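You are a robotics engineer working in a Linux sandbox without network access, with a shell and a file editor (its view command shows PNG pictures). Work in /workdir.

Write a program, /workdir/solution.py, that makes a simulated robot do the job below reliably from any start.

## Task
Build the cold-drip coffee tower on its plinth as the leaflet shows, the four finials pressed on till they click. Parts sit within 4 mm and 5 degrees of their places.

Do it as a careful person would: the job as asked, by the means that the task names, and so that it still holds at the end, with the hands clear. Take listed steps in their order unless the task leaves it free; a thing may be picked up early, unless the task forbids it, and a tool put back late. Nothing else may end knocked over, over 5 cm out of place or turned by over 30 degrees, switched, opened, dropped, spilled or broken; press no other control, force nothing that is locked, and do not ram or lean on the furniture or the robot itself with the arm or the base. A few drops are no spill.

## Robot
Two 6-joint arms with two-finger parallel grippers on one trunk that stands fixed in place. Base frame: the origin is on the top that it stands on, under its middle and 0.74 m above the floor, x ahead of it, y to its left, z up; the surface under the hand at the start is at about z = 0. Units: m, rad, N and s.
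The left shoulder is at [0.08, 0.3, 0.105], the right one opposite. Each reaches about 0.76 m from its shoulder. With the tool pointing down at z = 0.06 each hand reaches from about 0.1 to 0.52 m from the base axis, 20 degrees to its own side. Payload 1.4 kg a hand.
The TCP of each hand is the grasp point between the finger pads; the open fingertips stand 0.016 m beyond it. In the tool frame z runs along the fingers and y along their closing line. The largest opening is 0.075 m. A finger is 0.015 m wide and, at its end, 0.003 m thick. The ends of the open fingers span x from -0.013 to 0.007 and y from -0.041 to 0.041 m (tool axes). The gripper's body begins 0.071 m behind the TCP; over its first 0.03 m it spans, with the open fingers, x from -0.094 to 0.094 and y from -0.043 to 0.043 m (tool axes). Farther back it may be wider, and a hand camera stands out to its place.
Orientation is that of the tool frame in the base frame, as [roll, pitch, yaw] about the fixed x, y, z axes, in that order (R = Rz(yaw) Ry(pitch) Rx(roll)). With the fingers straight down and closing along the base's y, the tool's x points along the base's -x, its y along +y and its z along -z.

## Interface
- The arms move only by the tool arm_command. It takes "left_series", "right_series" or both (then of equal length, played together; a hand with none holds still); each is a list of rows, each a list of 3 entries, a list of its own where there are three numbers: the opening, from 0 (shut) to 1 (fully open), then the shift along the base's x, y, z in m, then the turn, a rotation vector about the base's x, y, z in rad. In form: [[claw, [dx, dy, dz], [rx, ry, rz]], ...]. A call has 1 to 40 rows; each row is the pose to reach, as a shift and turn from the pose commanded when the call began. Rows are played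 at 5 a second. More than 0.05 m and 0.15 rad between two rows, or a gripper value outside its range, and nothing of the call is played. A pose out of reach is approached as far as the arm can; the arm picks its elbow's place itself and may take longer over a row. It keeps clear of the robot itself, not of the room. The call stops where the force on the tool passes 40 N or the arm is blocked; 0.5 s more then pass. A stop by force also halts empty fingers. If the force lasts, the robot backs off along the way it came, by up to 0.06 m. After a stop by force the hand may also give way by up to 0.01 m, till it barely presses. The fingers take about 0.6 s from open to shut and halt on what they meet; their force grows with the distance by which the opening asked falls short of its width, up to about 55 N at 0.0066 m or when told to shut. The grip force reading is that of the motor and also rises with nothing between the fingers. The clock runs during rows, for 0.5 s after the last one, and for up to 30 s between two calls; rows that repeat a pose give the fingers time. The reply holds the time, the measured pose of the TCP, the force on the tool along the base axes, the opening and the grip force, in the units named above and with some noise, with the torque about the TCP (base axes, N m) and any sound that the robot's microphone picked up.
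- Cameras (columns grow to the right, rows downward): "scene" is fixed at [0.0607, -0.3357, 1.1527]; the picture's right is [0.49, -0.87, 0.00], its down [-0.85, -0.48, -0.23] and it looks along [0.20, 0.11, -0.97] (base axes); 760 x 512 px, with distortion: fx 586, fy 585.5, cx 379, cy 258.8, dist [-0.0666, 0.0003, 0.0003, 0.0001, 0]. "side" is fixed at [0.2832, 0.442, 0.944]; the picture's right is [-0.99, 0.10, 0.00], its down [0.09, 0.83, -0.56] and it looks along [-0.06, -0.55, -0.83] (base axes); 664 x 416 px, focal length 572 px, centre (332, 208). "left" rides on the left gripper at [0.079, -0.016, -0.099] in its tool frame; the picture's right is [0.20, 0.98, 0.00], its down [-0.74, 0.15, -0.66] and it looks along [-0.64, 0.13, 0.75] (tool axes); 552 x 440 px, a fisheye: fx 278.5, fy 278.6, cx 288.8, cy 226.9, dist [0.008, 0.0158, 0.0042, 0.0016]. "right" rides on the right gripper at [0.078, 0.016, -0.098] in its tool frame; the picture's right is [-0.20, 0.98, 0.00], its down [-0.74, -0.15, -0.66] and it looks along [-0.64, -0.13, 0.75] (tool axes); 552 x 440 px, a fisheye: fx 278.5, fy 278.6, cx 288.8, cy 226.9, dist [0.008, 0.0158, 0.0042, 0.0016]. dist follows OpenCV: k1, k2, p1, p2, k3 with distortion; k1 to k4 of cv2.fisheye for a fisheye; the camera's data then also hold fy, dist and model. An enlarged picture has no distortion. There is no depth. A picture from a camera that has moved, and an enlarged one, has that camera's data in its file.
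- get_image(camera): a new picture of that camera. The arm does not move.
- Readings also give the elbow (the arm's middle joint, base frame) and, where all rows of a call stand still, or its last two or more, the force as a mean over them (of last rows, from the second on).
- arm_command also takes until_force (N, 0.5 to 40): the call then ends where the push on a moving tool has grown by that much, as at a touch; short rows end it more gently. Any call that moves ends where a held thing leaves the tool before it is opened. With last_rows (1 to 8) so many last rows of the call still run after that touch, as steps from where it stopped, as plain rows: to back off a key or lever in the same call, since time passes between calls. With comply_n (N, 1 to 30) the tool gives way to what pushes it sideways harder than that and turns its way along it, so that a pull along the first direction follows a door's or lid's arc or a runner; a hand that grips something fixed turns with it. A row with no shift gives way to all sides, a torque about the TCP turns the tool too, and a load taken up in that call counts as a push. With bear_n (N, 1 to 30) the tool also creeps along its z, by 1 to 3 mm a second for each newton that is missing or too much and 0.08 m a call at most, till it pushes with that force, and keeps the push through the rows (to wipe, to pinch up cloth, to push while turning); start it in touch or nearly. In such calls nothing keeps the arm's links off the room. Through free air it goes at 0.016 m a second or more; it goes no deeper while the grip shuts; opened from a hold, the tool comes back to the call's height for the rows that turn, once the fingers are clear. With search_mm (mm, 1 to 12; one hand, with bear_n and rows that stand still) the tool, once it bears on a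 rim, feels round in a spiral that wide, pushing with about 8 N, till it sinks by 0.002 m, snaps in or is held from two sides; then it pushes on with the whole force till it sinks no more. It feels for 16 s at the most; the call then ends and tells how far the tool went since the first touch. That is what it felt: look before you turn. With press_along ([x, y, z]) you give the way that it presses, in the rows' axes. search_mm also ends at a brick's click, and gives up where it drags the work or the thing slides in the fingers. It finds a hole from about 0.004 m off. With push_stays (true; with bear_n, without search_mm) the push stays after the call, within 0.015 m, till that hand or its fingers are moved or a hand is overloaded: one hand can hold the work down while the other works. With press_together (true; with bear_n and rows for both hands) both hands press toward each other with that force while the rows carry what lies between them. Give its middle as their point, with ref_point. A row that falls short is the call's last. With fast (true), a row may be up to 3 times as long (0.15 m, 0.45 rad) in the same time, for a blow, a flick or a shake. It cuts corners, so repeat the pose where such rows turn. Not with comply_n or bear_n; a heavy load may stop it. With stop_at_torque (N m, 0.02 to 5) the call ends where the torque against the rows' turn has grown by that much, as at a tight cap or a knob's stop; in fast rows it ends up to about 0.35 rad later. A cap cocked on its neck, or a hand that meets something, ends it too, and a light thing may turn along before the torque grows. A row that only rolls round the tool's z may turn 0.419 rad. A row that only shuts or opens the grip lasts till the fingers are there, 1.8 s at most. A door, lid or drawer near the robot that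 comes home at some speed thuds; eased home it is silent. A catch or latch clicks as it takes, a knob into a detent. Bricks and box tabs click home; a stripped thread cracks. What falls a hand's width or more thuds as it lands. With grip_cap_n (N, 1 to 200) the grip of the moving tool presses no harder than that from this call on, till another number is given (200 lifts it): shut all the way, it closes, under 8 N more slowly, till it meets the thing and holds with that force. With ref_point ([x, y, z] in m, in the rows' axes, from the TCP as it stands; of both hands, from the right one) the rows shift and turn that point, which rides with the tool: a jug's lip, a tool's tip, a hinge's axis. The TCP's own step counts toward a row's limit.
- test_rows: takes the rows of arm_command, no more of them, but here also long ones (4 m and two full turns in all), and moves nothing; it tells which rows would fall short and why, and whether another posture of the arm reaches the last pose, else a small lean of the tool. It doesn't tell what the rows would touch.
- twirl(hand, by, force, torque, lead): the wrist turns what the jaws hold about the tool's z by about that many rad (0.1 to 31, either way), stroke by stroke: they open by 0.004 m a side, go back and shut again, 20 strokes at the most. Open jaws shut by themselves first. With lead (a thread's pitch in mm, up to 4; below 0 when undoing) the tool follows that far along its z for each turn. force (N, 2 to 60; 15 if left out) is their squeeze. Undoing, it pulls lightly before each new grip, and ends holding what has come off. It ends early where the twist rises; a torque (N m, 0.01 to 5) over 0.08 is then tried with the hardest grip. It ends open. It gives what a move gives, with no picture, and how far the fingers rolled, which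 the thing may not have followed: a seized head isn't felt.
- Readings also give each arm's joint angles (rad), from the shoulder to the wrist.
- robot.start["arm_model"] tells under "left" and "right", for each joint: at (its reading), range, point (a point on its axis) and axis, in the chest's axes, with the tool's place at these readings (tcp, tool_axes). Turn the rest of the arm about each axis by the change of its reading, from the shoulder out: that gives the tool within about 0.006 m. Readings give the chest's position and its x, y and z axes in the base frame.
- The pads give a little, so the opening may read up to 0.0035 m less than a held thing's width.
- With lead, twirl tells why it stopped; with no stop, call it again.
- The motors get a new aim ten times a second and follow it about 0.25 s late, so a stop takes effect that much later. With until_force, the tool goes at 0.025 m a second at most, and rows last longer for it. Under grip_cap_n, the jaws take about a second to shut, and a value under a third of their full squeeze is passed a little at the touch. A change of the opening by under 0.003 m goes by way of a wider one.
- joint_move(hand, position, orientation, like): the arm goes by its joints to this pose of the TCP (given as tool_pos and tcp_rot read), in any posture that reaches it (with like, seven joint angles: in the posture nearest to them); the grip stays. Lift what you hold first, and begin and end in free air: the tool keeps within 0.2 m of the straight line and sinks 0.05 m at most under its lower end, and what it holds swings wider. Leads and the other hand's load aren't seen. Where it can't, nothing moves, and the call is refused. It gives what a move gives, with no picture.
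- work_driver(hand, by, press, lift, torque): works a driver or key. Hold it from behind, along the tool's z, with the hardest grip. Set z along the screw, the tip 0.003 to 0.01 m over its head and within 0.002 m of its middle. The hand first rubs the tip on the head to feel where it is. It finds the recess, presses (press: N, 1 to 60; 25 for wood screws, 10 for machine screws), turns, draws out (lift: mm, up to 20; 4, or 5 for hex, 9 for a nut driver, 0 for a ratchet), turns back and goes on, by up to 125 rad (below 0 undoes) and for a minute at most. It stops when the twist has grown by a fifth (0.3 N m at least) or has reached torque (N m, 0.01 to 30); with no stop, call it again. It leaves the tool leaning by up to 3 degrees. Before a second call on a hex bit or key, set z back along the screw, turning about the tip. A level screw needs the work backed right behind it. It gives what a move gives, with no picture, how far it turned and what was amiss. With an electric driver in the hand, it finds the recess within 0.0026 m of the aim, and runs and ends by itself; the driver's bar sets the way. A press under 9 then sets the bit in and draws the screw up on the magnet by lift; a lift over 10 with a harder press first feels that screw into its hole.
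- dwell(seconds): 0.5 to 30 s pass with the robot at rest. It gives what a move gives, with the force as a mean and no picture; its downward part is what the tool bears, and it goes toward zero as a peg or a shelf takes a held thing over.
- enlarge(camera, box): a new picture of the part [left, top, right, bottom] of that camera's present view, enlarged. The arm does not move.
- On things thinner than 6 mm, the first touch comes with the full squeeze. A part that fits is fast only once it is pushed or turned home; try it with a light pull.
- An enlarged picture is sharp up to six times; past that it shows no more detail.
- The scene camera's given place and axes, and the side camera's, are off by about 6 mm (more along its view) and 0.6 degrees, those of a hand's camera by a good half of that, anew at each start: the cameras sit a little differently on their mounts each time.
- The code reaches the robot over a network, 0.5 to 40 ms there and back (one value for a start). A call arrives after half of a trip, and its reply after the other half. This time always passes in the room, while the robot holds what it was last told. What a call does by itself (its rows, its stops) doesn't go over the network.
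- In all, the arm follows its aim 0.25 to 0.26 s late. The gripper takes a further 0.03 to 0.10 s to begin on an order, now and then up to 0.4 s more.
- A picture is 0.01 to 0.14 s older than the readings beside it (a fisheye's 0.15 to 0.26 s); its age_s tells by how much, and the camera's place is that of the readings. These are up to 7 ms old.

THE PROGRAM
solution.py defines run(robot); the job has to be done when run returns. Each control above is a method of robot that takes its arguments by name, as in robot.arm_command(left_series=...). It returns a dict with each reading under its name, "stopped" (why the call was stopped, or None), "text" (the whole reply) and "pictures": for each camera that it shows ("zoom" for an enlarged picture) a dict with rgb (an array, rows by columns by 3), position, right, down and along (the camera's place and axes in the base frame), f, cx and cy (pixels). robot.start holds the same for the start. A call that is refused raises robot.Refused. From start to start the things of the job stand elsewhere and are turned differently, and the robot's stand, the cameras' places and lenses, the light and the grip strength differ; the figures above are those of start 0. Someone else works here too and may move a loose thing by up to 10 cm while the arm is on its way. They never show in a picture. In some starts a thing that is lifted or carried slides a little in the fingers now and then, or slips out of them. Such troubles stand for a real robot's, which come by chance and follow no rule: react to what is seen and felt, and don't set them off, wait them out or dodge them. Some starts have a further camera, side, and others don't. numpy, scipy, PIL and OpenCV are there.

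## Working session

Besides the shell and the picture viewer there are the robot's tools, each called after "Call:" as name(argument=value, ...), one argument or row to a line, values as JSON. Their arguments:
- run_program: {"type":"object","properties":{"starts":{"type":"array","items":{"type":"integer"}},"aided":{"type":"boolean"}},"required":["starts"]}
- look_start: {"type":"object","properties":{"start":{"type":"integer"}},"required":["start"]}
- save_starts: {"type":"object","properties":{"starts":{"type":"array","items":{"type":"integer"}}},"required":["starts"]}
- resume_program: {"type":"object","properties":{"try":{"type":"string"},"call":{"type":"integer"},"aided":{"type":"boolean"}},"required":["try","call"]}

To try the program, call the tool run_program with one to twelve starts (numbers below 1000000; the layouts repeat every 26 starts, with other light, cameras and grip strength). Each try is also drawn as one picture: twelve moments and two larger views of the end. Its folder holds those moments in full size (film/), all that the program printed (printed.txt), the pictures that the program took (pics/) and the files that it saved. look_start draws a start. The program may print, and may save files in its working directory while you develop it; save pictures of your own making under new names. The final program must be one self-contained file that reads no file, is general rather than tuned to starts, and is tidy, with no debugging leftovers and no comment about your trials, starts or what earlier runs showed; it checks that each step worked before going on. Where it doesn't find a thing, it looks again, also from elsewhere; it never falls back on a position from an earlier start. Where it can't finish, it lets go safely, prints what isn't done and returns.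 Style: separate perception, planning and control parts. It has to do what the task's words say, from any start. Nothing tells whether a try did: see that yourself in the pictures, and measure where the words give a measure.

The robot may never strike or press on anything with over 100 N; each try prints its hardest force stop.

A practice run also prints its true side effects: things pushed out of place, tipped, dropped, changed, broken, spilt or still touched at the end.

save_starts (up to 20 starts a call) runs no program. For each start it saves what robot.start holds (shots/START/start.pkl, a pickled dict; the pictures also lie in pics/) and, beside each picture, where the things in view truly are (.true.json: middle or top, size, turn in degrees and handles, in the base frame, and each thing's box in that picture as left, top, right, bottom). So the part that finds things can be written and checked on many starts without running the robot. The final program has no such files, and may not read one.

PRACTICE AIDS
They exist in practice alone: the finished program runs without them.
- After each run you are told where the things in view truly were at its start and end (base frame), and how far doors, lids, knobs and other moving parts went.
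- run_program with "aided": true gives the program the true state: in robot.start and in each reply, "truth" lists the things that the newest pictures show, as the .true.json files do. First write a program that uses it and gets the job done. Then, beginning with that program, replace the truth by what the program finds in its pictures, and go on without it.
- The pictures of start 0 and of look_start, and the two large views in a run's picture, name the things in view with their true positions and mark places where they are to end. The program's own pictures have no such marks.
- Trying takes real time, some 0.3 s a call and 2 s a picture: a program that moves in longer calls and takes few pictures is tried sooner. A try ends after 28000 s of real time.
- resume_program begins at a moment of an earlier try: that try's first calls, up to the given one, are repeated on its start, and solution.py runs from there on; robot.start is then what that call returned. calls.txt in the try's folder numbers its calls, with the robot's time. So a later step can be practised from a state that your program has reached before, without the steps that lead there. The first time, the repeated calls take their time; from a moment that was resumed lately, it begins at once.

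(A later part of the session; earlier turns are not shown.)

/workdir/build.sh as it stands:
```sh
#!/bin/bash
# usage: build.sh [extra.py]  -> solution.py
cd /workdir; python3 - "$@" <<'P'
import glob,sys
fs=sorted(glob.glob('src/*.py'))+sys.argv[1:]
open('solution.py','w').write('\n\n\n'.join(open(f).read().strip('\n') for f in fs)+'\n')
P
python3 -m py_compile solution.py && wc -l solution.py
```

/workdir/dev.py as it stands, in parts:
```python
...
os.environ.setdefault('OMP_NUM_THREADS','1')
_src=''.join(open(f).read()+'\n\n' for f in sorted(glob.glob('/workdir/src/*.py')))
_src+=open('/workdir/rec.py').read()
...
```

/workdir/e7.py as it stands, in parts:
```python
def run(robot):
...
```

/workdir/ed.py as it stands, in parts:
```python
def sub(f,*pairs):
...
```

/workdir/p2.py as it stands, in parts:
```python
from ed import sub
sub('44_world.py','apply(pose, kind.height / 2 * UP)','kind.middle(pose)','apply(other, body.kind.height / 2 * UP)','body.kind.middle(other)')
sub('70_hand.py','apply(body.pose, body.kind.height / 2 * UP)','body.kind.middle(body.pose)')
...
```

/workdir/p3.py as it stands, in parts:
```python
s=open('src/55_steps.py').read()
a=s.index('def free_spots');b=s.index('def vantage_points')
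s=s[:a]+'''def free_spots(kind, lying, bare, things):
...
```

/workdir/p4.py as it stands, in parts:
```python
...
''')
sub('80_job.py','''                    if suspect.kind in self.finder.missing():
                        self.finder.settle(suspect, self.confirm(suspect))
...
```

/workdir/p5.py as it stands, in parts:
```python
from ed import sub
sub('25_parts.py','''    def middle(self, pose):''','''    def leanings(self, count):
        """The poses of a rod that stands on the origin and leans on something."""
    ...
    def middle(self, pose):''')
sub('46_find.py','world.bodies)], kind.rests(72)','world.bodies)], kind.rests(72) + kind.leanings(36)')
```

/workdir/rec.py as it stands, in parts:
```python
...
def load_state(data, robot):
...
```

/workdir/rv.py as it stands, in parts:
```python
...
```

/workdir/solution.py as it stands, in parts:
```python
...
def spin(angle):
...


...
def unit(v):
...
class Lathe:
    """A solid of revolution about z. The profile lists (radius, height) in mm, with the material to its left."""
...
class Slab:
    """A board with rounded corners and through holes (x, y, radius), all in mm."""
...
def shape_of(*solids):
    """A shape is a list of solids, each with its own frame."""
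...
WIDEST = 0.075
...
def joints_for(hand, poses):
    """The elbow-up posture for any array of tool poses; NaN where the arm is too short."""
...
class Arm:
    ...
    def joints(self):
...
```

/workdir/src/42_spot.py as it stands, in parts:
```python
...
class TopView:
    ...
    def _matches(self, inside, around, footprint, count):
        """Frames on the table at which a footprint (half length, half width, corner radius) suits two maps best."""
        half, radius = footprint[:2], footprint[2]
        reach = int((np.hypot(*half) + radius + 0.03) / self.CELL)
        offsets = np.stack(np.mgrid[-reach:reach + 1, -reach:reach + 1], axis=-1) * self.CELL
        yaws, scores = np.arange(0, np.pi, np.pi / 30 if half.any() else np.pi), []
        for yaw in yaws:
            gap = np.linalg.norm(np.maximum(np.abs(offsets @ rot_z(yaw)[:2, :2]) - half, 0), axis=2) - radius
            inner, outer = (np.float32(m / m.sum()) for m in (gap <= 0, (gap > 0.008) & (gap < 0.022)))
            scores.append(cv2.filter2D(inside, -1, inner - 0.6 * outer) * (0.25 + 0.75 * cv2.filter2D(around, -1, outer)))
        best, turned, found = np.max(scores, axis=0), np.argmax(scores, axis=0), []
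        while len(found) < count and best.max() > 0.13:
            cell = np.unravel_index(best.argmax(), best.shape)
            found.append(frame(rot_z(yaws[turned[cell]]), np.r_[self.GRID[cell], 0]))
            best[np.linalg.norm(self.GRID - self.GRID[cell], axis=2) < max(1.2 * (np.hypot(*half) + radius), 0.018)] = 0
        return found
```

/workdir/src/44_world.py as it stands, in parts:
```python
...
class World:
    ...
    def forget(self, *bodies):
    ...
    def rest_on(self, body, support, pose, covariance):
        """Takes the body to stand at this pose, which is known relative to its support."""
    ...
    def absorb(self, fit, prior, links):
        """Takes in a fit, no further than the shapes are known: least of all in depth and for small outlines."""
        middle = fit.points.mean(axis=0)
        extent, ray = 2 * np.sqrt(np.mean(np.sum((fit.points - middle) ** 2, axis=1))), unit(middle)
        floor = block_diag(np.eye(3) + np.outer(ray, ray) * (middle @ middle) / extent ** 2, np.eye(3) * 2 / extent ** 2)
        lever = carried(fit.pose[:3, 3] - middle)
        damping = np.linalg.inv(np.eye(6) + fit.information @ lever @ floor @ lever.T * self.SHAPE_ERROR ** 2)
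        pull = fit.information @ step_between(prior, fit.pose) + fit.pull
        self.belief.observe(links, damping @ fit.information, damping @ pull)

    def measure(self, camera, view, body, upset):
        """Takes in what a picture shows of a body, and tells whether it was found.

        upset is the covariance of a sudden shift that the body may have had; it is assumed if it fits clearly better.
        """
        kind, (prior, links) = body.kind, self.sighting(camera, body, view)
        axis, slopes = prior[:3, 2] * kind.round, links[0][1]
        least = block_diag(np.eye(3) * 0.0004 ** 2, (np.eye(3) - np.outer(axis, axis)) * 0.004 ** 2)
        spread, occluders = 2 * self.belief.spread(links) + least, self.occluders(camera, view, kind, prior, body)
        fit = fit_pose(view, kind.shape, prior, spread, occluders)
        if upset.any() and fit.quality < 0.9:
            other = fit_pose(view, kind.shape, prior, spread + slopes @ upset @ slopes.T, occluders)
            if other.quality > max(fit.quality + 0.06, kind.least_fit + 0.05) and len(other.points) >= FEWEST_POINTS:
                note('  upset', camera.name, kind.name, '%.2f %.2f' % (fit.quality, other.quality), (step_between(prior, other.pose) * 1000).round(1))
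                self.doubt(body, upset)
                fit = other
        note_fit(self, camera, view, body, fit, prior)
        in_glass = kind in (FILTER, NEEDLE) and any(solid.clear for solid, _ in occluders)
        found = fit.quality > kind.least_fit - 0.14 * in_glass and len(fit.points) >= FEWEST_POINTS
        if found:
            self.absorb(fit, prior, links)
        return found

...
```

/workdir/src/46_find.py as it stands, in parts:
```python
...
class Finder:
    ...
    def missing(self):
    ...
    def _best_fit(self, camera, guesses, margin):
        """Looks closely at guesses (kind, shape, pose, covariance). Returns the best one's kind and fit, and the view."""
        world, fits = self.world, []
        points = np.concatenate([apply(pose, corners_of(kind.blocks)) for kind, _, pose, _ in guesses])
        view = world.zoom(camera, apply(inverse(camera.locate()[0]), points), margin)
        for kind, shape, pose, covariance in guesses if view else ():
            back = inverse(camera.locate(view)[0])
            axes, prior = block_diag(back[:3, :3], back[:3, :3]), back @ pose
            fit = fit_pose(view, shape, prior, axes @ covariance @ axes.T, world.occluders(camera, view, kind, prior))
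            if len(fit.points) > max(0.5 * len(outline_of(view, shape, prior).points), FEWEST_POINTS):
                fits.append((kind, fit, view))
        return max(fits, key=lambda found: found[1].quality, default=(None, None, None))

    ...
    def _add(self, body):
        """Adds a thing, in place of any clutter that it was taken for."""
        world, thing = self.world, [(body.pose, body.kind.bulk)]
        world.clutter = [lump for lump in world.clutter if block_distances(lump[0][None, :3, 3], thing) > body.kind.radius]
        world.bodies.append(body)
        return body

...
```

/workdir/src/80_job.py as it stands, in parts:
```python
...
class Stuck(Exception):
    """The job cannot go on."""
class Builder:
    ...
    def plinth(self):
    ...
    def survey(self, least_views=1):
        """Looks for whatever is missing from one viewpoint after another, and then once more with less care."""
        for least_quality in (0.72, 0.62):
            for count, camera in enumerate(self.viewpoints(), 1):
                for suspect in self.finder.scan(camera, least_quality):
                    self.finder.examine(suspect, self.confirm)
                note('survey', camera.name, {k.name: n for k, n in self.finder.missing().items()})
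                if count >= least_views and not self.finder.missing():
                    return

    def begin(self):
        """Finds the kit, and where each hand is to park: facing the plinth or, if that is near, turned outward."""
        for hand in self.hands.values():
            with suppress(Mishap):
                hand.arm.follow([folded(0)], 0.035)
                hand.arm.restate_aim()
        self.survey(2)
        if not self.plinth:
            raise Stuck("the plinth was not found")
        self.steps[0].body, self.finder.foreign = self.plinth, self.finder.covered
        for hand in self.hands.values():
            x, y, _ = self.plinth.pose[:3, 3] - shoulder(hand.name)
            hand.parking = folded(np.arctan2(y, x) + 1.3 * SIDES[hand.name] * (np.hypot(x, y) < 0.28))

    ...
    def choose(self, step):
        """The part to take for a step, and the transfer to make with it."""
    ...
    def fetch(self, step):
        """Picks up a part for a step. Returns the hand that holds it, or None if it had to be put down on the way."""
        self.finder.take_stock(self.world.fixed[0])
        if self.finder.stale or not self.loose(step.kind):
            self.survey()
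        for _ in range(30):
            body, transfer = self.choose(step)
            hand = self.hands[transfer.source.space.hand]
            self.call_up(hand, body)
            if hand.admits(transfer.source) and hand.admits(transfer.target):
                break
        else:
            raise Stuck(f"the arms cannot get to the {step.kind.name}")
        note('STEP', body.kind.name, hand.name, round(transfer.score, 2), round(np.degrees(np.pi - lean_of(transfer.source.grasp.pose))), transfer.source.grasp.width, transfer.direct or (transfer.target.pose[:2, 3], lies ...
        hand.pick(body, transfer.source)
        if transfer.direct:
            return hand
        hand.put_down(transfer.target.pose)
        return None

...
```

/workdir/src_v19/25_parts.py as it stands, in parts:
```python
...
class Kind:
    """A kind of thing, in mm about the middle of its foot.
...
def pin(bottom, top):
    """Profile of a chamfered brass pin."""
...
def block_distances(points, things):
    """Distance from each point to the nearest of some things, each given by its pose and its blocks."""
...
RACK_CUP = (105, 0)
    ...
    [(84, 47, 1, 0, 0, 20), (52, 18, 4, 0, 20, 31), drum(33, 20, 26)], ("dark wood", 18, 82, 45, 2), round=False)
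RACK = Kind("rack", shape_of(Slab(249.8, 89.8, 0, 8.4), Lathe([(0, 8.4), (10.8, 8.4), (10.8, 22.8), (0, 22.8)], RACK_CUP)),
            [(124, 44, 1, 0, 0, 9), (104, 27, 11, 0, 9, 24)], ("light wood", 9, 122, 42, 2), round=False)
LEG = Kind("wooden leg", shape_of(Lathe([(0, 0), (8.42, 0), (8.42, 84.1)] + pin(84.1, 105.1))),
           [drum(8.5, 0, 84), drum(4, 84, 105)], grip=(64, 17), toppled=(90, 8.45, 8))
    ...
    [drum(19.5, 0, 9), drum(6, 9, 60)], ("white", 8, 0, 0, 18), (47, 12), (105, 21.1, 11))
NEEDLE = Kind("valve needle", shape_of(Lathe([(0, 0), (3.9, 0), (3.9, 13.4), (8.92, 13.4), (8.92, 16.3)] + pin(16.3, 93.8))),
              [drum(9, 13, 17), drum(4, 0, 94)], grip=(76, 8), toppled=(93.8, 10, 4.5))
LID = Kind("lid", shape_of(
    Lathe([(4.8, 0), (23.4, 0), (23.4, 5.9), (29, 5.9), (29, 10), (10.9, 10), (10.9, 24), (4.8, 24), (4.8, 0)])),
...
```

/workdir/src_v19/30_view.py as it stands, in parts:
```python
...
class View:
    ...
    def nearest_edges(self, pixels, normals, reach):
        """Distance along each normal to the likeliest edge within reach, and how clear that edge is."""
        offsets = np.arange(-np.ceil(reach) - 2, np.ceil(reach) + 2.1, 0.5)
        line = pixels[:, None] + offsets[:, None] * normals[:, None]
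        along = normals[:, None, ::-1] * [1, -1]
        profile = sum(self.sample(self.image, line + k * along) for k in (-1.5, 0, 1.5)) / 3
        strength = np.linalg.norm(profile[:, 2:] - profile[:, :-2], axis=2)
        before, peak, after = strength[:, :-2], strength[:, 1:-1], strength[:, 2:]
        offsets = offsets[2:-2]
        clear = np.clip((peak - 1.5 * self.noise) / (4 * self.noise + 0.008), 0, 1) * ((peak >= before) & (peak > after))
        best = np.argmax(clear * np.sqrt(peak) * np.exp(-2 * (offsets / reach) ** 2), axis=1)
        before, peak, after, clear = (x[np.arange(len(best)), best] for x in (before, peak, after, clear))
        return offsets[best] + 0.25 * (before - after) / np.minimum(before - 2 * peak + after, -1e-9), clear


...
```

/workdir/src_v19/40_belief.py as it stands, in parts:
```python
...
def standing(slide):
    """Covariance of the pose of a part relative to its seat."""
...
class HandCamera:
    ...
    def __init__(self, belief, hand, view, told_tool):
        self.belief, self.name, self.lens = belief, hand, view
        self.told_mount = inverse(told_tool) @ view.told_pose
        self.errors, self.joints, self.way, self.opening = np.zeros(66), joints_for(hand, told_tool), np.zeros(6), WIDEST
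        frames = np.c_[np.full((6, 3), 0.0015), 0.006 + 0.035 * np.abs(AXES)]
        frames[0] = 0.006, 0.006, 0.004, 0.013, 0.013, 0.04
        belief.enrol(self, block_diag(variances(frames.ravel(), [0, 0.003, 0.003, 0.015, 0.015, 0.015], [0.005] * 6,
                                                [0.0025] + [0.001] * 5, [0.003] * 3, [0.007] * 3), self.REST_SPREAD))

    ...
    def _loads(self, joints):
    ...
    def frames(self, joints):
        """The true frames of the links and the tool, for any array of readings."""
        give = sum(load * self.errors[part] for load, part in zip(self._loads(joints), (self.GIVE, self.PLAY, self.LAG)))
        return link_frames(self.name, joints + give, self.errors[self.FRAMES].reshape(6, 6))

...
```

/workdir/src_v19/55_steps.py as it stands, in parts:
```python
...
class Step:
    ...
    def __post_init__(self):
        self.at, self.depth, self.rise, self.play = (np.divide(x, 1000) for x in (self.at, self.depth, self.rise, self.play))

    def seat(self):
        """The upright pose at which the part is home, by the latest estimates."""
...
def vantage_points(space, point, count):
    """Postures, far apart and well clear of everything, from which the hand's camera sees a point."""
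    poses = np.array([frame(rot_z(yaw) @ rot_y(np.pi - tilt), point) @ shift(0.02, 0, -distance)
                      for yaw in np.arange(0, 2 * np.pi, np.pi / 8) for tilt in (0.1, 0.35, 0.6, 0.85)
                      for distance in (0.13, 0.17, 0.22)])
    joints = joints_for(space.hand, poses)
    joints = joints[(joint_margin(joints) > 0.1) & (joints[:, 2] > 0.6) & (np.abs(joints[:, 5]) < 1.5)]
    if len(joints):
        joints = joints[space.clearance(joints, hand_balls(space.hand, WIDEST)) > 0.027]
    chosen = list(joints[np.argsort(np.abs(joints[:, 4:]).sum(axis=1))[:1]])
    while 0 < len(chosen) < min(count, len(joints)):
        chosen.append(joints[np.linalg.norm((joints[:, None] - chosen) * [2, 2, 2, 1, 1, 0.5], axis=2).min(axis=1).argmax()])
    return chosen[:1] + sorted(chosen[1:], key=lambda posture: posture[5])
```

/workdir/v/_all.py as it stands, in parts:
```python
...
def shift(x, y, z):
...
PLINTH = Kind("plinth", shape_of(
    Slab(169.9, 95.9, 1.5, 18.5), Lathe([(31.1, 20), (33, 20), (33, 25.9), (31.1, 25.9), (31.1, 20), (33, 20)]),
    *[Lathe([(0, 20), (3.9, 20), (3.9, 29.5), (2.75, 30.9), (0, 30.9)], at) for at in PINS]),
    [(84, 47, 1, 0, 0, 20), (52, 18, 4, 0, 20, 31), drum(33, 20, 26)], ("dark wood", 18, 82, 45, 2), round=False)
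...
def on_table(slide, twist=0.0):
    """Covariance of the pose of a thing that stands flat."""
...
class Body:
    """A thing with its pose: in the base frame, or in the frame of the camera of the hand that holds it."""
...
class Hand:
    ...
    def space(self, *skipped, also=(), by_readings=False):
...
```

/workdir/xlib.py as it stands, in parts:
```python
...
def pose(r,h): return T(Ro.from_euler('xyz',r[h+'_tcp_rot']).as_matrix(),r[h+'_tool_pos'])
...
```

```bash
cd /workdir && cat src/20_solids.py; sed -n 1,74p src/30_view.py; sed -n 1,39p src/10_geom.py
```

```text
# ---------------------------------------------------------------- solids and their outlines

class Lathe:
    """A solid of revolution about z. The profile lists (radius, height) in mm, with the material to its left."""

    def __init__(self, profile, at=(0, 0), clear=False, plain=()):
        self.profile = np.array(profile, float) / 1000
        self.at = np.array([at[0], at[1], 0]) / 1000
        self.clear = clear
        self.plain = plain
        self.run = np.diff(self.profile, axis=0)
        self.normal = unit(self.run[:, ::-1] * [1, -1])

    def outline(self, eye):
        """Points and tangents of the creases and the silhouette as seen from eye, and which of them face it."""
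        eye = eye - self.at
        found = [self._crease(i, eye) for i in range(1, len(self.profile) - 1) if i not in self.plain]
        found += [self._silhouette(i, eye) for i in range(len(self.run)) if abs(self.normal[i, 0]) > 0.1]
        points, tangents, facing = (np.concatenate(x) for x in zip(*found))
        return points + self.at, tangents, facing

    def _crease(self, i, eye):
        radius, height = self.profile[i]
        radial = circle(24 if radius < 0.006 else 40 if radius < 0.012 else 80)
        points = radius * radial + height * UP
        below, above = (np.sum((n[0] * radial + n[1] * UP) * unit(eye - points), axis=1) > 0.02
                        for n in self.normal[i - 1:i + 1])
        convex = self.run[i - 1, 0] * self.run[i, 1] > self.run[i - 1, 1] * self.run[i, 0]
        if self.normal[i - 1] @ self.normal[i] > 0.8:
            return points, np.cross(UP, radial), (below != above) & convex
        return points, np.cross(UP, radial), below | above if convex or self.clear else below & above

    def _silhouette(self, i, eye):
        (nr, nz), count = self.normal[i], 1 + int(np.hypot(*self.run[i]) / 0.0012)
        radius, height = (self.profile[i] + np.outer((np.arange(count) + 0.5) / count, self.run[i])).T
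        cosine = (nr * radius[0] + nz * (height[0] - eye[2])) / (nr * max(np.hypot(eye[0], eye[1]), 1e-6))
        sides = np.arctan2(eye[1], eye[0]) + np.array([1, -1]) * np.arccos(np.clip(cosine, -1, 1))
        radial = np.repeat(np.c_[np.cos(sides), np.sin(sides), [0, 0]], count, axis=0)
        points = np.tile(radius, 2)[:, None] * radial + np.tile(height, 2)[:, None] * UP
        tangents = unit(np.cross(nr * radial + nz * UP, eye - points))
        return points, tangents, np.full(2 * count, abs(cosine) < 1 and nr > 0)

    def hides(self, points, eye):
        if self.clear:
            return np.zeros(len(points), bool)
        start, ray = sight_lines(points - self.at, eye - self.at)
        (r0, z0), (dr, dz) = self.profile[:-1].T[:, :, None], self.run.T[:, :, None]
        dz = np.where(np.abs(dz) < 1e-6, 1e-6, dz)
        base, slope = r0 + dr / dz * (start[:, 2] - z0), dr / dz * ray[:, 2]
        a = np.sum(ray[:, :2] ** 2, axis=1) - slope ** 2
        b = np.sum(start[:, :2] * ray[:, :2], axis=1) - base * slope
        c = np.sum(start[:, :2] ** 2, axis=1) - base ** 2
        with np.errstate(invalid="ignore", divide="ignore"):
            t = (-b + np.array([1, -1])[:, None, None] * np.sqrt(b * b - a * c)) / a
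            along = (start[:, 2] + t * ray[:, 2] - z0) / dz
            return np.any((t > 0) & (t < 1) & (along > 0) & (along < 1), axis=(0, 1))


class Ring:
    """A level circle drawn on glass: the border of a band or, with a thickness, both sides of a bead."""

    def __init__(self, radius, height, thickness=0.0):
        self.radius, self.height, self.thickness = radius / 1000, height / 1000, thickness / 1000

    def outline(self, eye):
        radial = circle(64)
        points, tangents = self.radius * radial + self.height * UP, np.cross(UP, radial)
        if self.thickness:
            aside = unit(np.cross(tangents, eye - points)) * self.thickness / 2
            points, tangents = np.r_[points + aside, points - aside], np.r_[tangents, tangents]
        return points, tangents, np.ones(len(points), bool)

    def hides(self, points, eye):
        return np.zeros(len(points), bool)


class Slab:
    """A board with rounded corners and through holes (x, y, radius), all in mm."""

    def __init__(self, length, width, bottom, top, corner=0.0, holes=()):
        self.half = np.array([length, width]) / 2000
        self.levels = np.array([bottom, top]) / 1000
        self.holes = np.array(holes, float).reshape(-1, 3) / 1000
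        rim, outward = [], []
        for k in range(4):
            out, along = rot_z(k * np.pi / 2)[:, :2].T
            depth, reach = np.abs(np.array([out[:2], along[:2]])) @ (self.half - corner / 1000)
            offsets = np.linspace(-1, 1, int(reach / 0.001) + 2)[1:-1] * reach
            bend = np.linspace(0, np.pi / 2, int(corner) + 2)[1:-1]
            fan = np.outer(np.cos(bend), out) + np.outer(np.sin(bend), along)
            rim += [(depth + corner / 1000) * out + np.outer(offsets, along),
                    depth * out + reach * along + fan * corner / 1000]
            outward += [np.tile(out, (len(offsets), 1)), fan]
        for x, y, radius in self.holes:
            radial = circle(24 if radius < 0.006 else 56)
            rim.append([x, y, 0] + radius * radial)
            outward.append(-radial)
        self.rim, self.outward = np.concatenate(rim), np.concatenate(outward)

    def outline(self, eye):
        wall = np.sum(self.outward * (eye - self.rim), axis=1) > 0
        points = np.r_[self.rim + self.levels[0] * UP, self.rim + self.levels[1] * UP]
        facing = np.r_[wall | (eye[2] < self.levels[0]), wall | (eye[2] > self.levels[1])]
        return points, np.tile(np.cross(UP, self.outward), (2, 1)), facing

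    def hides(self, points, eye):
        start, ray = sight_lines(points, eye)
        ray = np.where(np.abs(ray) < 1e-9, 1e-9, ray)
        lower, upper = np.r_[-self.half, self.levels[0]], np.r_[self.half, self.levels[1]]
        t = np.sort([(lower - start) / ray, (upper - start) / ray], axis=0)
        enter, leave = np.maximum(t[0].max(axis=1), 0), np.minimum(t[1].min(axis=1), 1)
        hidden = leave > enter
        for x, y, radius in self.holes:
            ends = [np.linalg.norm((start + s[:, None] * ray)[:, :2] - [x, y], axis=1) for s in (enter, leave)]
            hidden &= np.maximum(*ends) > radius
        return hidden


class Hull:
    """The convex hull of some corners in mm. Its outline is its silhouette."""

    def __init__(self, corners):
        hull = ConvexHull(np.array(corners, float) / 1000)
        self.planes, self.edges = hull.equations, []
        for face, others in enumerate(hull.neighbors):
            for other in others[others > face]:
                self.edges.append((face, other, *hull.points[np.intersect1d(*hull.simplices[[face, other]])]))

    def outline(self, eye):
        front, points, tangents = self.planes @ np.r_[eye, 1] > 0, [], []
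        for face, other, a, b in self.edges:
            if front[face] != front[other]:
                count = int(np.linalg.norm(b - a) / 0.0007) + 1
                points.append(a + np.outer((np.arange(count) + 0.5) / count, b - a))
                tangents.append(np.tile(unit(b - a), (count, 1)))
        points = np.concatenate(points)
        return points, np.concatenate(tangents), np.ones(len(points), bool)

    def hides(self, points, eye):
        start, ray = sight_lines(points, eye)
        gap, rate = start @ self.planes[:, :3].T + self.planes[:, 3], ray @ self.planes[:, :3].T
        t = -gap / np.where(np.abs(rate) < 1e-9, 1e-9, rate)
        return np.where(rate > -1e-9, t, 1).min(axis=1).clip(max=1) > np.where(rate < 0, t, 0).max(axis=1).clip(0)


class Balls:
    """Balls in metres that only serve to hide other things."""

    def __init__(self, centres, radii):
        self.centres, self.radii = centres, radii

    def hides(self, points, eye):
        ray, offsets = (eye - points)[:, None], self.centres - points[:, None]
        along = np.clip(np.sum(offsets * ray, axis=2) / np.sum(ray ** 2, axis=2), 0, 1)
        return np.any(np.linalg.norm(offsets - along[..., None] * ray, axis=2) < self.radii, axis=1)


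def circle(count):
    angles = (np.arange(count) + 0.5) * 2 * np.pi / count
    return np.c_[np.cos(angles), np.sin(angles), np.zeros(count)]


def sight_lines(points, eye):
    """Segments (start, vector) to the eye that begin just clear of the points' own surface."""
    start = points + unit(eye - points) * 0.0012
    return start, eye - start


def shape_of(*solids):
    """A shape is a list of solids, each with its own frame."""
    return [(solid, np.eye(4)) for solid in solids]


def placed(shape, pose):
    return [(solid, pose @ place) for solid, place in shape]
# ---------------------------------------------------------------- perception: pictures and outline fitting

FEWEST_POINTS = 30


class View:
    """One picture with its lens. Points are given in the camera's own frame."""

    DIRECTIONS = 12

    def __init__(self, picture):
        self.rgb = np.ascontiguousarray(picture["rgb"], np.uint8)
        self.size = np.array(self.rgb.shape[1::-1])
        self.focal = np.array([picture["f"], picture.get("fy", picture["f"])], float)
        self.centre = np.array([picture["cx"], picture["cy"]], float) - 0.5
        self.model, self.dist = picture.get("model"), picture.get("dist")
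        u, _, v = np.linalg.svd(np.array([picture["right"], picture["down"], picture["along"]], float).T)
        self.told_pose = frame(u @ v, picture["position"])
        self.image = cv2.GaussianBlur(np.sqrt(self.rgb.astype(np.float32) / 255 + 0.02), (0, 0), 0.7)
        self._responses = {}

    def project(self, points):
        points = np.atleast_2d(points)
        if self.model == "fisheye":
            radius = np.maximum(np.hypot(points[:, 0], points[:, 1]), 1e-9)
            angle = np.arctan2(radius, points[:, 2])
            flat = points[:, :2] * (angle * np.polyval(np.r_[self.dist[::-1], 1], angle ** 2) / radius)[:, None]
        else:
            flat = points[:, :2] / np.maximum(points[:, 2:], 1e-3)
            if self.model == "radial":
                k1, k2, p1, p2, k3 = self.dist
                (x, y), r2 = flat.T, np.minimum(np.sum(flat ** 2, axis=1), 3.0)
                flat = flat * np.polyval([k3, k2, k1, 1], r2)[:, None]
                flat += np.c_[2 * p1 * x * y + p2 * (r2 + 2 * x * x), p1 * (r2 + 2 * y * y) + 2 * p2 * x * y]
        return flat * self.focal + self.centre

    def slopes(self, points):
        """How the pixels change with the points: an array of 2 by 3 matrices."""
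        pixels = self.project(points)
        return np.stack([self.project(points + d) - pixels for d in np.eye(3) * 1e-5], axis=2) / 1e-5

    def inside(self, pixels, margin=0):
        return np.all((pixels >= margin) & (pixels <= self.size - 1 - margin), axis=-1)

    def sample(self, image, pixels):
        pixels = np.asarray(pixels, np.float32)
        return cv2.remap(image, pixels[..., 0], pixels[..., 1], cv2.INTER_LINEAR, borderMode=cv2.BORDER_REPLICATE)

    def responses(self, spread):
        """For each edge direction, a map of how near a clear edge of that direction is (0 to 255)."""
        if not self._responses:
            gx, gy = (cv2.Sobel(self.image, cv2.CV_32F, *order, scale=0.125) for order in ((1, 0), (0, 1)))
            xx, xy, yy = (cv2.GaussianBlur(np.sum(a * b, axis=2), (0, 0), 0.6) for a, b in ((gx, gx), (gx, gy), (gy, gy)))
            angle, strength = 0.5 * np.arctan2(2 * xy, xx - yy), np.sqrt(np.hypot(xx - yy, 2 * xy))
            self.noise = max(float(np.median(strength)), 0.001)
            clear = np.clip((strength - 2 * self.noise) / (5 * self.noise + 0.012), 0, 1)
            askew = (np.abs(np.sin(angle - k * np.pi / self.DIRECTIONS)) for k in range(self.DIRECTIONS))
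            self._responses[0] = [np.uint8(255.4 * clear * np.clip(1.3 - 2.6 * sine, 0, 1)) for sine in askew]
        if spread not in self._responses:
            disc = cv2.getStructuringElement(cv2.MORPH_ELLIPSE, (2 * (spread // 2) + 1,) * 2)
            maps = [cv2.GaussianBlur(cv2.dilate(m, disc), (0, 0), 0.5 * spread) for m in self._responses[0]]
            self._responses[spread] = np.pad(maps, ((0, 0), (1, 1), (1, 1)))
        return self._responses[spread]

    def ignore(self, pixels, reach):
        """Blanks out the edges round some pixels."""
        self.responses(1)
        mask = np.ones(self.rgb.shape[:2], np.uint8)
        mask[tuple(np.rint(pixels).astype(int).T[::-1])] = 0
        mask = cv2.erode(mask, np.ones((2 * reach + 1,) * 2))
        self._responses = {0: [response * mask for response in self._responses[0]]}

    def support(self, pixels, normals, spread):
        """Edge response under each outline point; pixels may hold many placings of the outline."""
# ---------------------------------------------------------------- geometry

UP = np.array([0.0, 0.0, 1.0])


def rot_x(a):
    c, s = np.cos(a), np.sin(a)
    return np.array([[1, 0, 0], [0, c, -s], [0, s, c]])


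def rot_y(a):
    c, s = np.cos(a), np.sin(a)
    return np.array([[c, 0, s], [0, 1, 0], [-s, 0, c]])


def rot_z(a):
    c, s = np.cos(a), np.sin(a)
    return np.array([[c, -s, 0], [s, c, 0], [0, 0, 1]])


def frame(rot=None, pos=None):
    m = np.eye(4)
    if rot is not None:
        m[:3, :3] = rot
    if pos is not None:
        m[:3, 3] = pos
    return m


def spin(angle):
    return frame(rot_z(angle))


def skew(v):
    """The matrix of the cross product with v."""
    return np.array([[0, -v[2], v[1]], [v[2], 0, -v[0]], [-v[1], v[0], 0]])


def carried(lever):
```

```bash
cd /workdir && python - <<'E'
from ed import sub
sub('44_world.py','any(solid.clear for solid, _ in occluders)','any(getattr(solid, "clear", False) for solid, _ in occluders)',
'        floor = block_diag(np.eye(3) + np.outer(ray, ray) * (middle @ middle) / extent ** 2, np.eye(3) * 2 / extent ** 2)\n',
'        floor = block_diag(np.eye(3) * extent ** 2 + np.outer(ray, ray) * (middle @ middle), 2 * np.eye(3)) / extent ** 2\n'.replace('np.outer(ray, ray) * (middle @ middle)','np.outer(middle, middle)'),
'        extent, ray = 2 * np.sqrt(np.mean(np.sum((fit.points - middle) ** 2, axis=1))), unit(middle)\n','        extent = 2 * np.sqrt(np.mean(np.sum((fit.points - middle) ** 2, axis=1)))\n')
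sub('25_parts.py','RACK = Kind("rack", shape_of(Slab(249.8, 89.8, 0, 8.4), Lathe([(0, 8.4), (10.8, 8.4), (10.8, 22.8), (0, 22.8)], RACK_CUP)),\n            [','RACK = Kind("rack", shape_of(\n    Slab(249.8, 89.8, 0, 8.4), Lathe([(0, 8.4), (10.8, 8.4), (10.8, 22.8), (0, 22.8)], RACK_CUP)),\n    [',
'NEEDLE = Kind("valve needle", shape_of(Lathe([(0, 0), (3.9, 0), (3.9, 13.4), (8.92, 13.4), (8.92, 16.3)] + pin(16.3, 93.8))),\n              [','NEEDLE = Kind("valve needle", shape_of(\n    Lathe([(0, 0), (3.9, 0), (3.9, 13.4), (8.92, 13.4), (8.92, 16.3)] + pin(16.3, 93.8))),\n    [')
sub('30_view.py','            xx, xy, yy = (cv2.GaussianBlur(np.sum(a * b, axis=2), (0, 0), 0.6) for a, b in ((gx, gx), (gx, gy), (gy, gy)))','            xx, xy, yy = (cv2.GaussianBlur(product.sum(axis=2), (0, 0), 0.6) for product in (gx * gx, gx * gy, gy * gy))',
'        clear = np.clip((peak - 1.5 * self.noise) / (4 * self.noise + 0.008), 0, 1) * ((peak >= before) & (peak > after))\n','        is_peak = (peak >= before) & (peak > after)\n        clear = np.clip((peak - 1.5 * self.noise) / (4 * self.noise + 0.008), 0, 1) * is_peak\n')
sub('40_belief.py','        self.errors, self.joints, self.way, self.opening = np.zeros(66), joints_for(hand, told_tool), np.zeros(6), WIDEST\n','        self.joints, self.way, self.opening = joints_for(hand, told_tool), np.zeros(6), WIDEST\n        self.errors = np.zeros(66)\n',
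'        give = sum(load * self.errors[part] for load, part in zip(self._loads(joints), (self.GIVE, self.PLAY, self.LAG)))\n','        rates = (self.errors[part] for part in (self.GIVE, self.PLAY, self.LAG))\n        give = sum(load * rate for load, rate in zip(self._loads(joints), rates))\n')
sub('42_spot.py','            scores.append(cv2.filter2D(inside, -1, inner - 0.6 * outer) * (0.25 + 0.75 * cv2.filter2D(around, -1, outer)))\n','            free = 0.25 + 0.75 * cv2.filter2D(around, -1, outer)\n            scores.append(cv2.filter2D(inside, -1, inner - 0.6 * outer) * free)\n')
sub('46_find.py',"Returns the best one's kind and fit, and the view.","Returns the best kind and fit, and the view.",
'        world.clutter = [lump for lump in world.clutter if block_distances(lump[0][None, :3, 3], thing) > body.kind.radius]\n','        world.clutter = [(pose, blocks) for pose, blocks in world.clutter\n                         if block_distances(pose[None, :3, 3], thing) > body.kind.radius]\n')
sub('55_steps.py','        self.at, self.depth, self.rise, self.play = (np.divide(x, 1000) for x in (self.at, self.depth, self.rise, self.play))\n','        self.at = np.array(self.at) / 1000\n        self.depth, self.rise, self.play = np.array([self.depth, self.rise, self.play]) / 1000\n',
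'        chosen.append(joints[np.linalg.norm((joints[:, None] - chosen) * [2, 2, 2, 1, 1, 0.5], axis=2).min(axis=1).argmax()])\n','        apart = np.linalg.norm((joints[:, None] - chosen) * [2, 2, 2, 1, 1, 0.5], axis=2).min(axis=1)\n        chosen.append(joints[apart.argmax()])\n')
sub('80_job.py','''                if count >= least_views and not self.finder.missing():
                    return
''','''                if count >= least_views and not self.finder.missing():
                    return

    def adopt_plinth(self):
        """Takes the plinth to be where it was last found, and with it all that has been built on it."""
        if not self.plinth:
            raise Stuck("the plinth was not found")
        former, self.steps[0].body = self.steps[0].body, self.plinth
        if former and former is not self.plinth:
            self.plinth.pose = self.plinth.pose @ spin(np.pi * (former.pose[:3, 0] @ self.plinth.pose[:3, 0] < 0))
            for step in [step for step in self.steps[1:] if step.body]:
                self.world.rest_on(step.body, step.supports[0].body, step.seat(), standing(step.play))
''','''        if not self.plinth:
            raise Stuck("the plinth was not found")
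        self.steps[0].body, self.finder.foreign = self.plinth, self.finder.covered
''','''        self.adopt_plinth()
        self.finder.foreign = self.finder.covered
''','''            self.survey()
        for _ in range(30):''','''            self.survey()
            self.adopt_plinth()
        for _ in range(30):''')
E
cat > mkfinal.py <<'E'
import glob,re,ast,subprocess
txt='\n\n\n'.join(open(f).read().strip('\n') for f in sorted(glob.glob('src/*.py'))+['final_run.py'])+'\n'
L=[l for l in txt.split('\n') if not re.match(r'\s*(if .*: )?note\w*\(',l)]
txt='\n'.join(L);assert 'note' not in re.sub(r'[Nn]otes ','',txt),[l for l in L if 'note' in l]
ast.parse(txt);open('solution.py','w').write(txt)
print(len(L),'lines; long:',[i+1 for i,l in enumerate(L) if len(l)>120])
names={n.name for n in ast.walk(ast.parse(txt)) if isinstance(n,(ast.FunctionDef,ast.ClassDef))}|set(re.findall(r'^([A-Z_]+) =',txt,re.M))
print('unused:',[n for n in names if len(re.findall(r'\b'+n+r'\b',txt))<2 and not n.startswith('__')])
E
python mkfinal.py; python -m pyflakes solution.py 2>&1 | head; sed -n '/^def run/,$p' e7.py | grep -n CAP; cat smoke.py | head -30 | cut -c1-160
```

```text
2439 lines; long: []
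unused: []
python3.13: No module named pyflakes
from dev import *
import dev,traceback,copy
G=dev.__dict__
class Fake(FakeSurvey):
    class Refused(Exception): pass
    def __init__(s,r,n):
        super().__init__(r,n);s.aim={h:told_pose(s.start,h) for h in SIDES};s.q={h:joints_for(h,s.aim[h]) for h in SIDES};s.w={h:.075 for h in SIDES};s.t=0;s.ca
    def reply(s):
        r={'stopped':None,'text':''}
        for h in SIDES:
            T=tool_pose(h,s.q[h]);r.update({h+'_tool_pos':T[:3,3],h+'_tcp_rot':Rotation.from_matrix(T[:3,:3]).as_euler('xyz'),h+'_grip_width':s.w[h],h+'_finger_
        return r
    def arm_command(s,grip_cap_n=None,**k):
        (key,rows),=k.items();h=key.split('_')[0];base=s.aim[h];H=s.b.hands[h];s.calls+=1;s.t+=len(rows)*.2+.5;s.log.append(0);s.b.calls=s.calls
        for o,d,r in rows:
            P=moved(base,np.r_[d,r]);st=step_between(s.aim[h],P)
            if np.linalg.norm(st[:3])>.05 or np.linalg.norm(st[3:])>.15: raise s.Refused('row too long %s'%st)
            s.aim[h]=P;a=joints_for(h,P);F=link_frames(h,a);a=a-H.arm.weight*joint_slopes(F,F[6,:3,3])[2]/H.arm.STIFFNESS;f=H.arm.friction(a);s.q[h]=np.clip(s.q
            s.w[h]=o*.075 if o>0 else H.grasp.width-.001
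        r=s.reply()
        if H.load and H.load.kind is FINIAL and H.camera.tool()[2,3]>.19 and (tool_pose(h,s.q[h])@H.in_tool)[2,3]<.203+.003: r['heard']='snap'
        return r
    def joint_move(s,hand,position,orientation,like):
        s.aim[hand]=frame(Rotation.from_euler('xyz',orientation).as_matrix(),position);return s.reply()
    def test_rows(s,**k):
        assert len(list(k.values())[0])<=40
        return {'text':'every row is in reach'}
def fake_fit(view,shape,pose,cov,occ=()):
    l=outline_of(view,shape,pose,occ);rows=np.einsum('ni,nij->nj',l.normals,l.motion)*3
    return Fit(pose,rows.T@rows,np.zeros(6),.95,l.points)
```

```bash
cd /workdir && cat > m17.py <<'E'
from rv import *
import sys
class R: pass
for f in sys.argv[1:]:
    b=load_state(open(f,'rb').read(),R());w=b.world
    for k in range(3):
        t=time.time();body,tr=b.choose(b.steps[13]);print(body.pose[:2,3],tr.source.space.hand,round(tr.score,2),tr.source.grasp.width,tr.direct,tr.target.pose[:2,3],round(time.time()-t),'s')
        body.pose=tr.target.pose
        if tr.direct: break
    old=b.plinth;w.forget(old);w.bodies.append(Body(w.belief,PLINTH,shift(.03,0,0)@old.pose@spin(3.0),on_table(.01,.01)));b.adopt_plinth();print([s.body.pose[:3,3].round(3).tolist() for s in b.steps[:3]])
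E
(timeout 400 python smoke.py 2 2>&1 | tail -4 | cut -c1-300) & timeout 400 python m17.py runs/019_start96/state_13_692.bin runs/019_start106/state_13_687.bin; wait; ./build.sh rec.py e7.py
```

```text
[0.0289 0.1396] left 0.12 0.058 True [0.2215 0.0409] 1 s
[[0.251, 0.041, -0.0], [0.251, 0.041, 0.02], [0.261, -0.013, 0.02]]
[ 0.043  -0.1694] right 0.09 0.053 False [ 0.294 -0.509] 2 s
[ 0.294 -0.509] right 0.49 0.053 True [ 0.257  -0.3149] 0 s
[[0.287, -0.315, 0.0], [0.287, -0.315, 0.02], [0.298, -0.369, 0.02]]
2 missing ['coffee cylinder', 'water flask', 'finial'] plinth [ 0.27 -0.31] 31s
 done 21 calls 378 pics 382 sim 856 cpu 90 noview 0
   r:1.13/8 r:1.07/24 r:1.04/16 r:1.06/24 r:1.02/24 r:0.64/8 r:1.07/24 r:0.37/24 r:1.02/30 r:1.0/36 r:1.03/30 r:1.0/36 s:0.42/,! r:0.53/36 r:0.7/30 r:0.69/36 r:0.7/30 f:0.019/(array([0.168,! r:0.68/36 r:0.35/36 r:0.88/56 r:0.36/48
2595 solution.py
```

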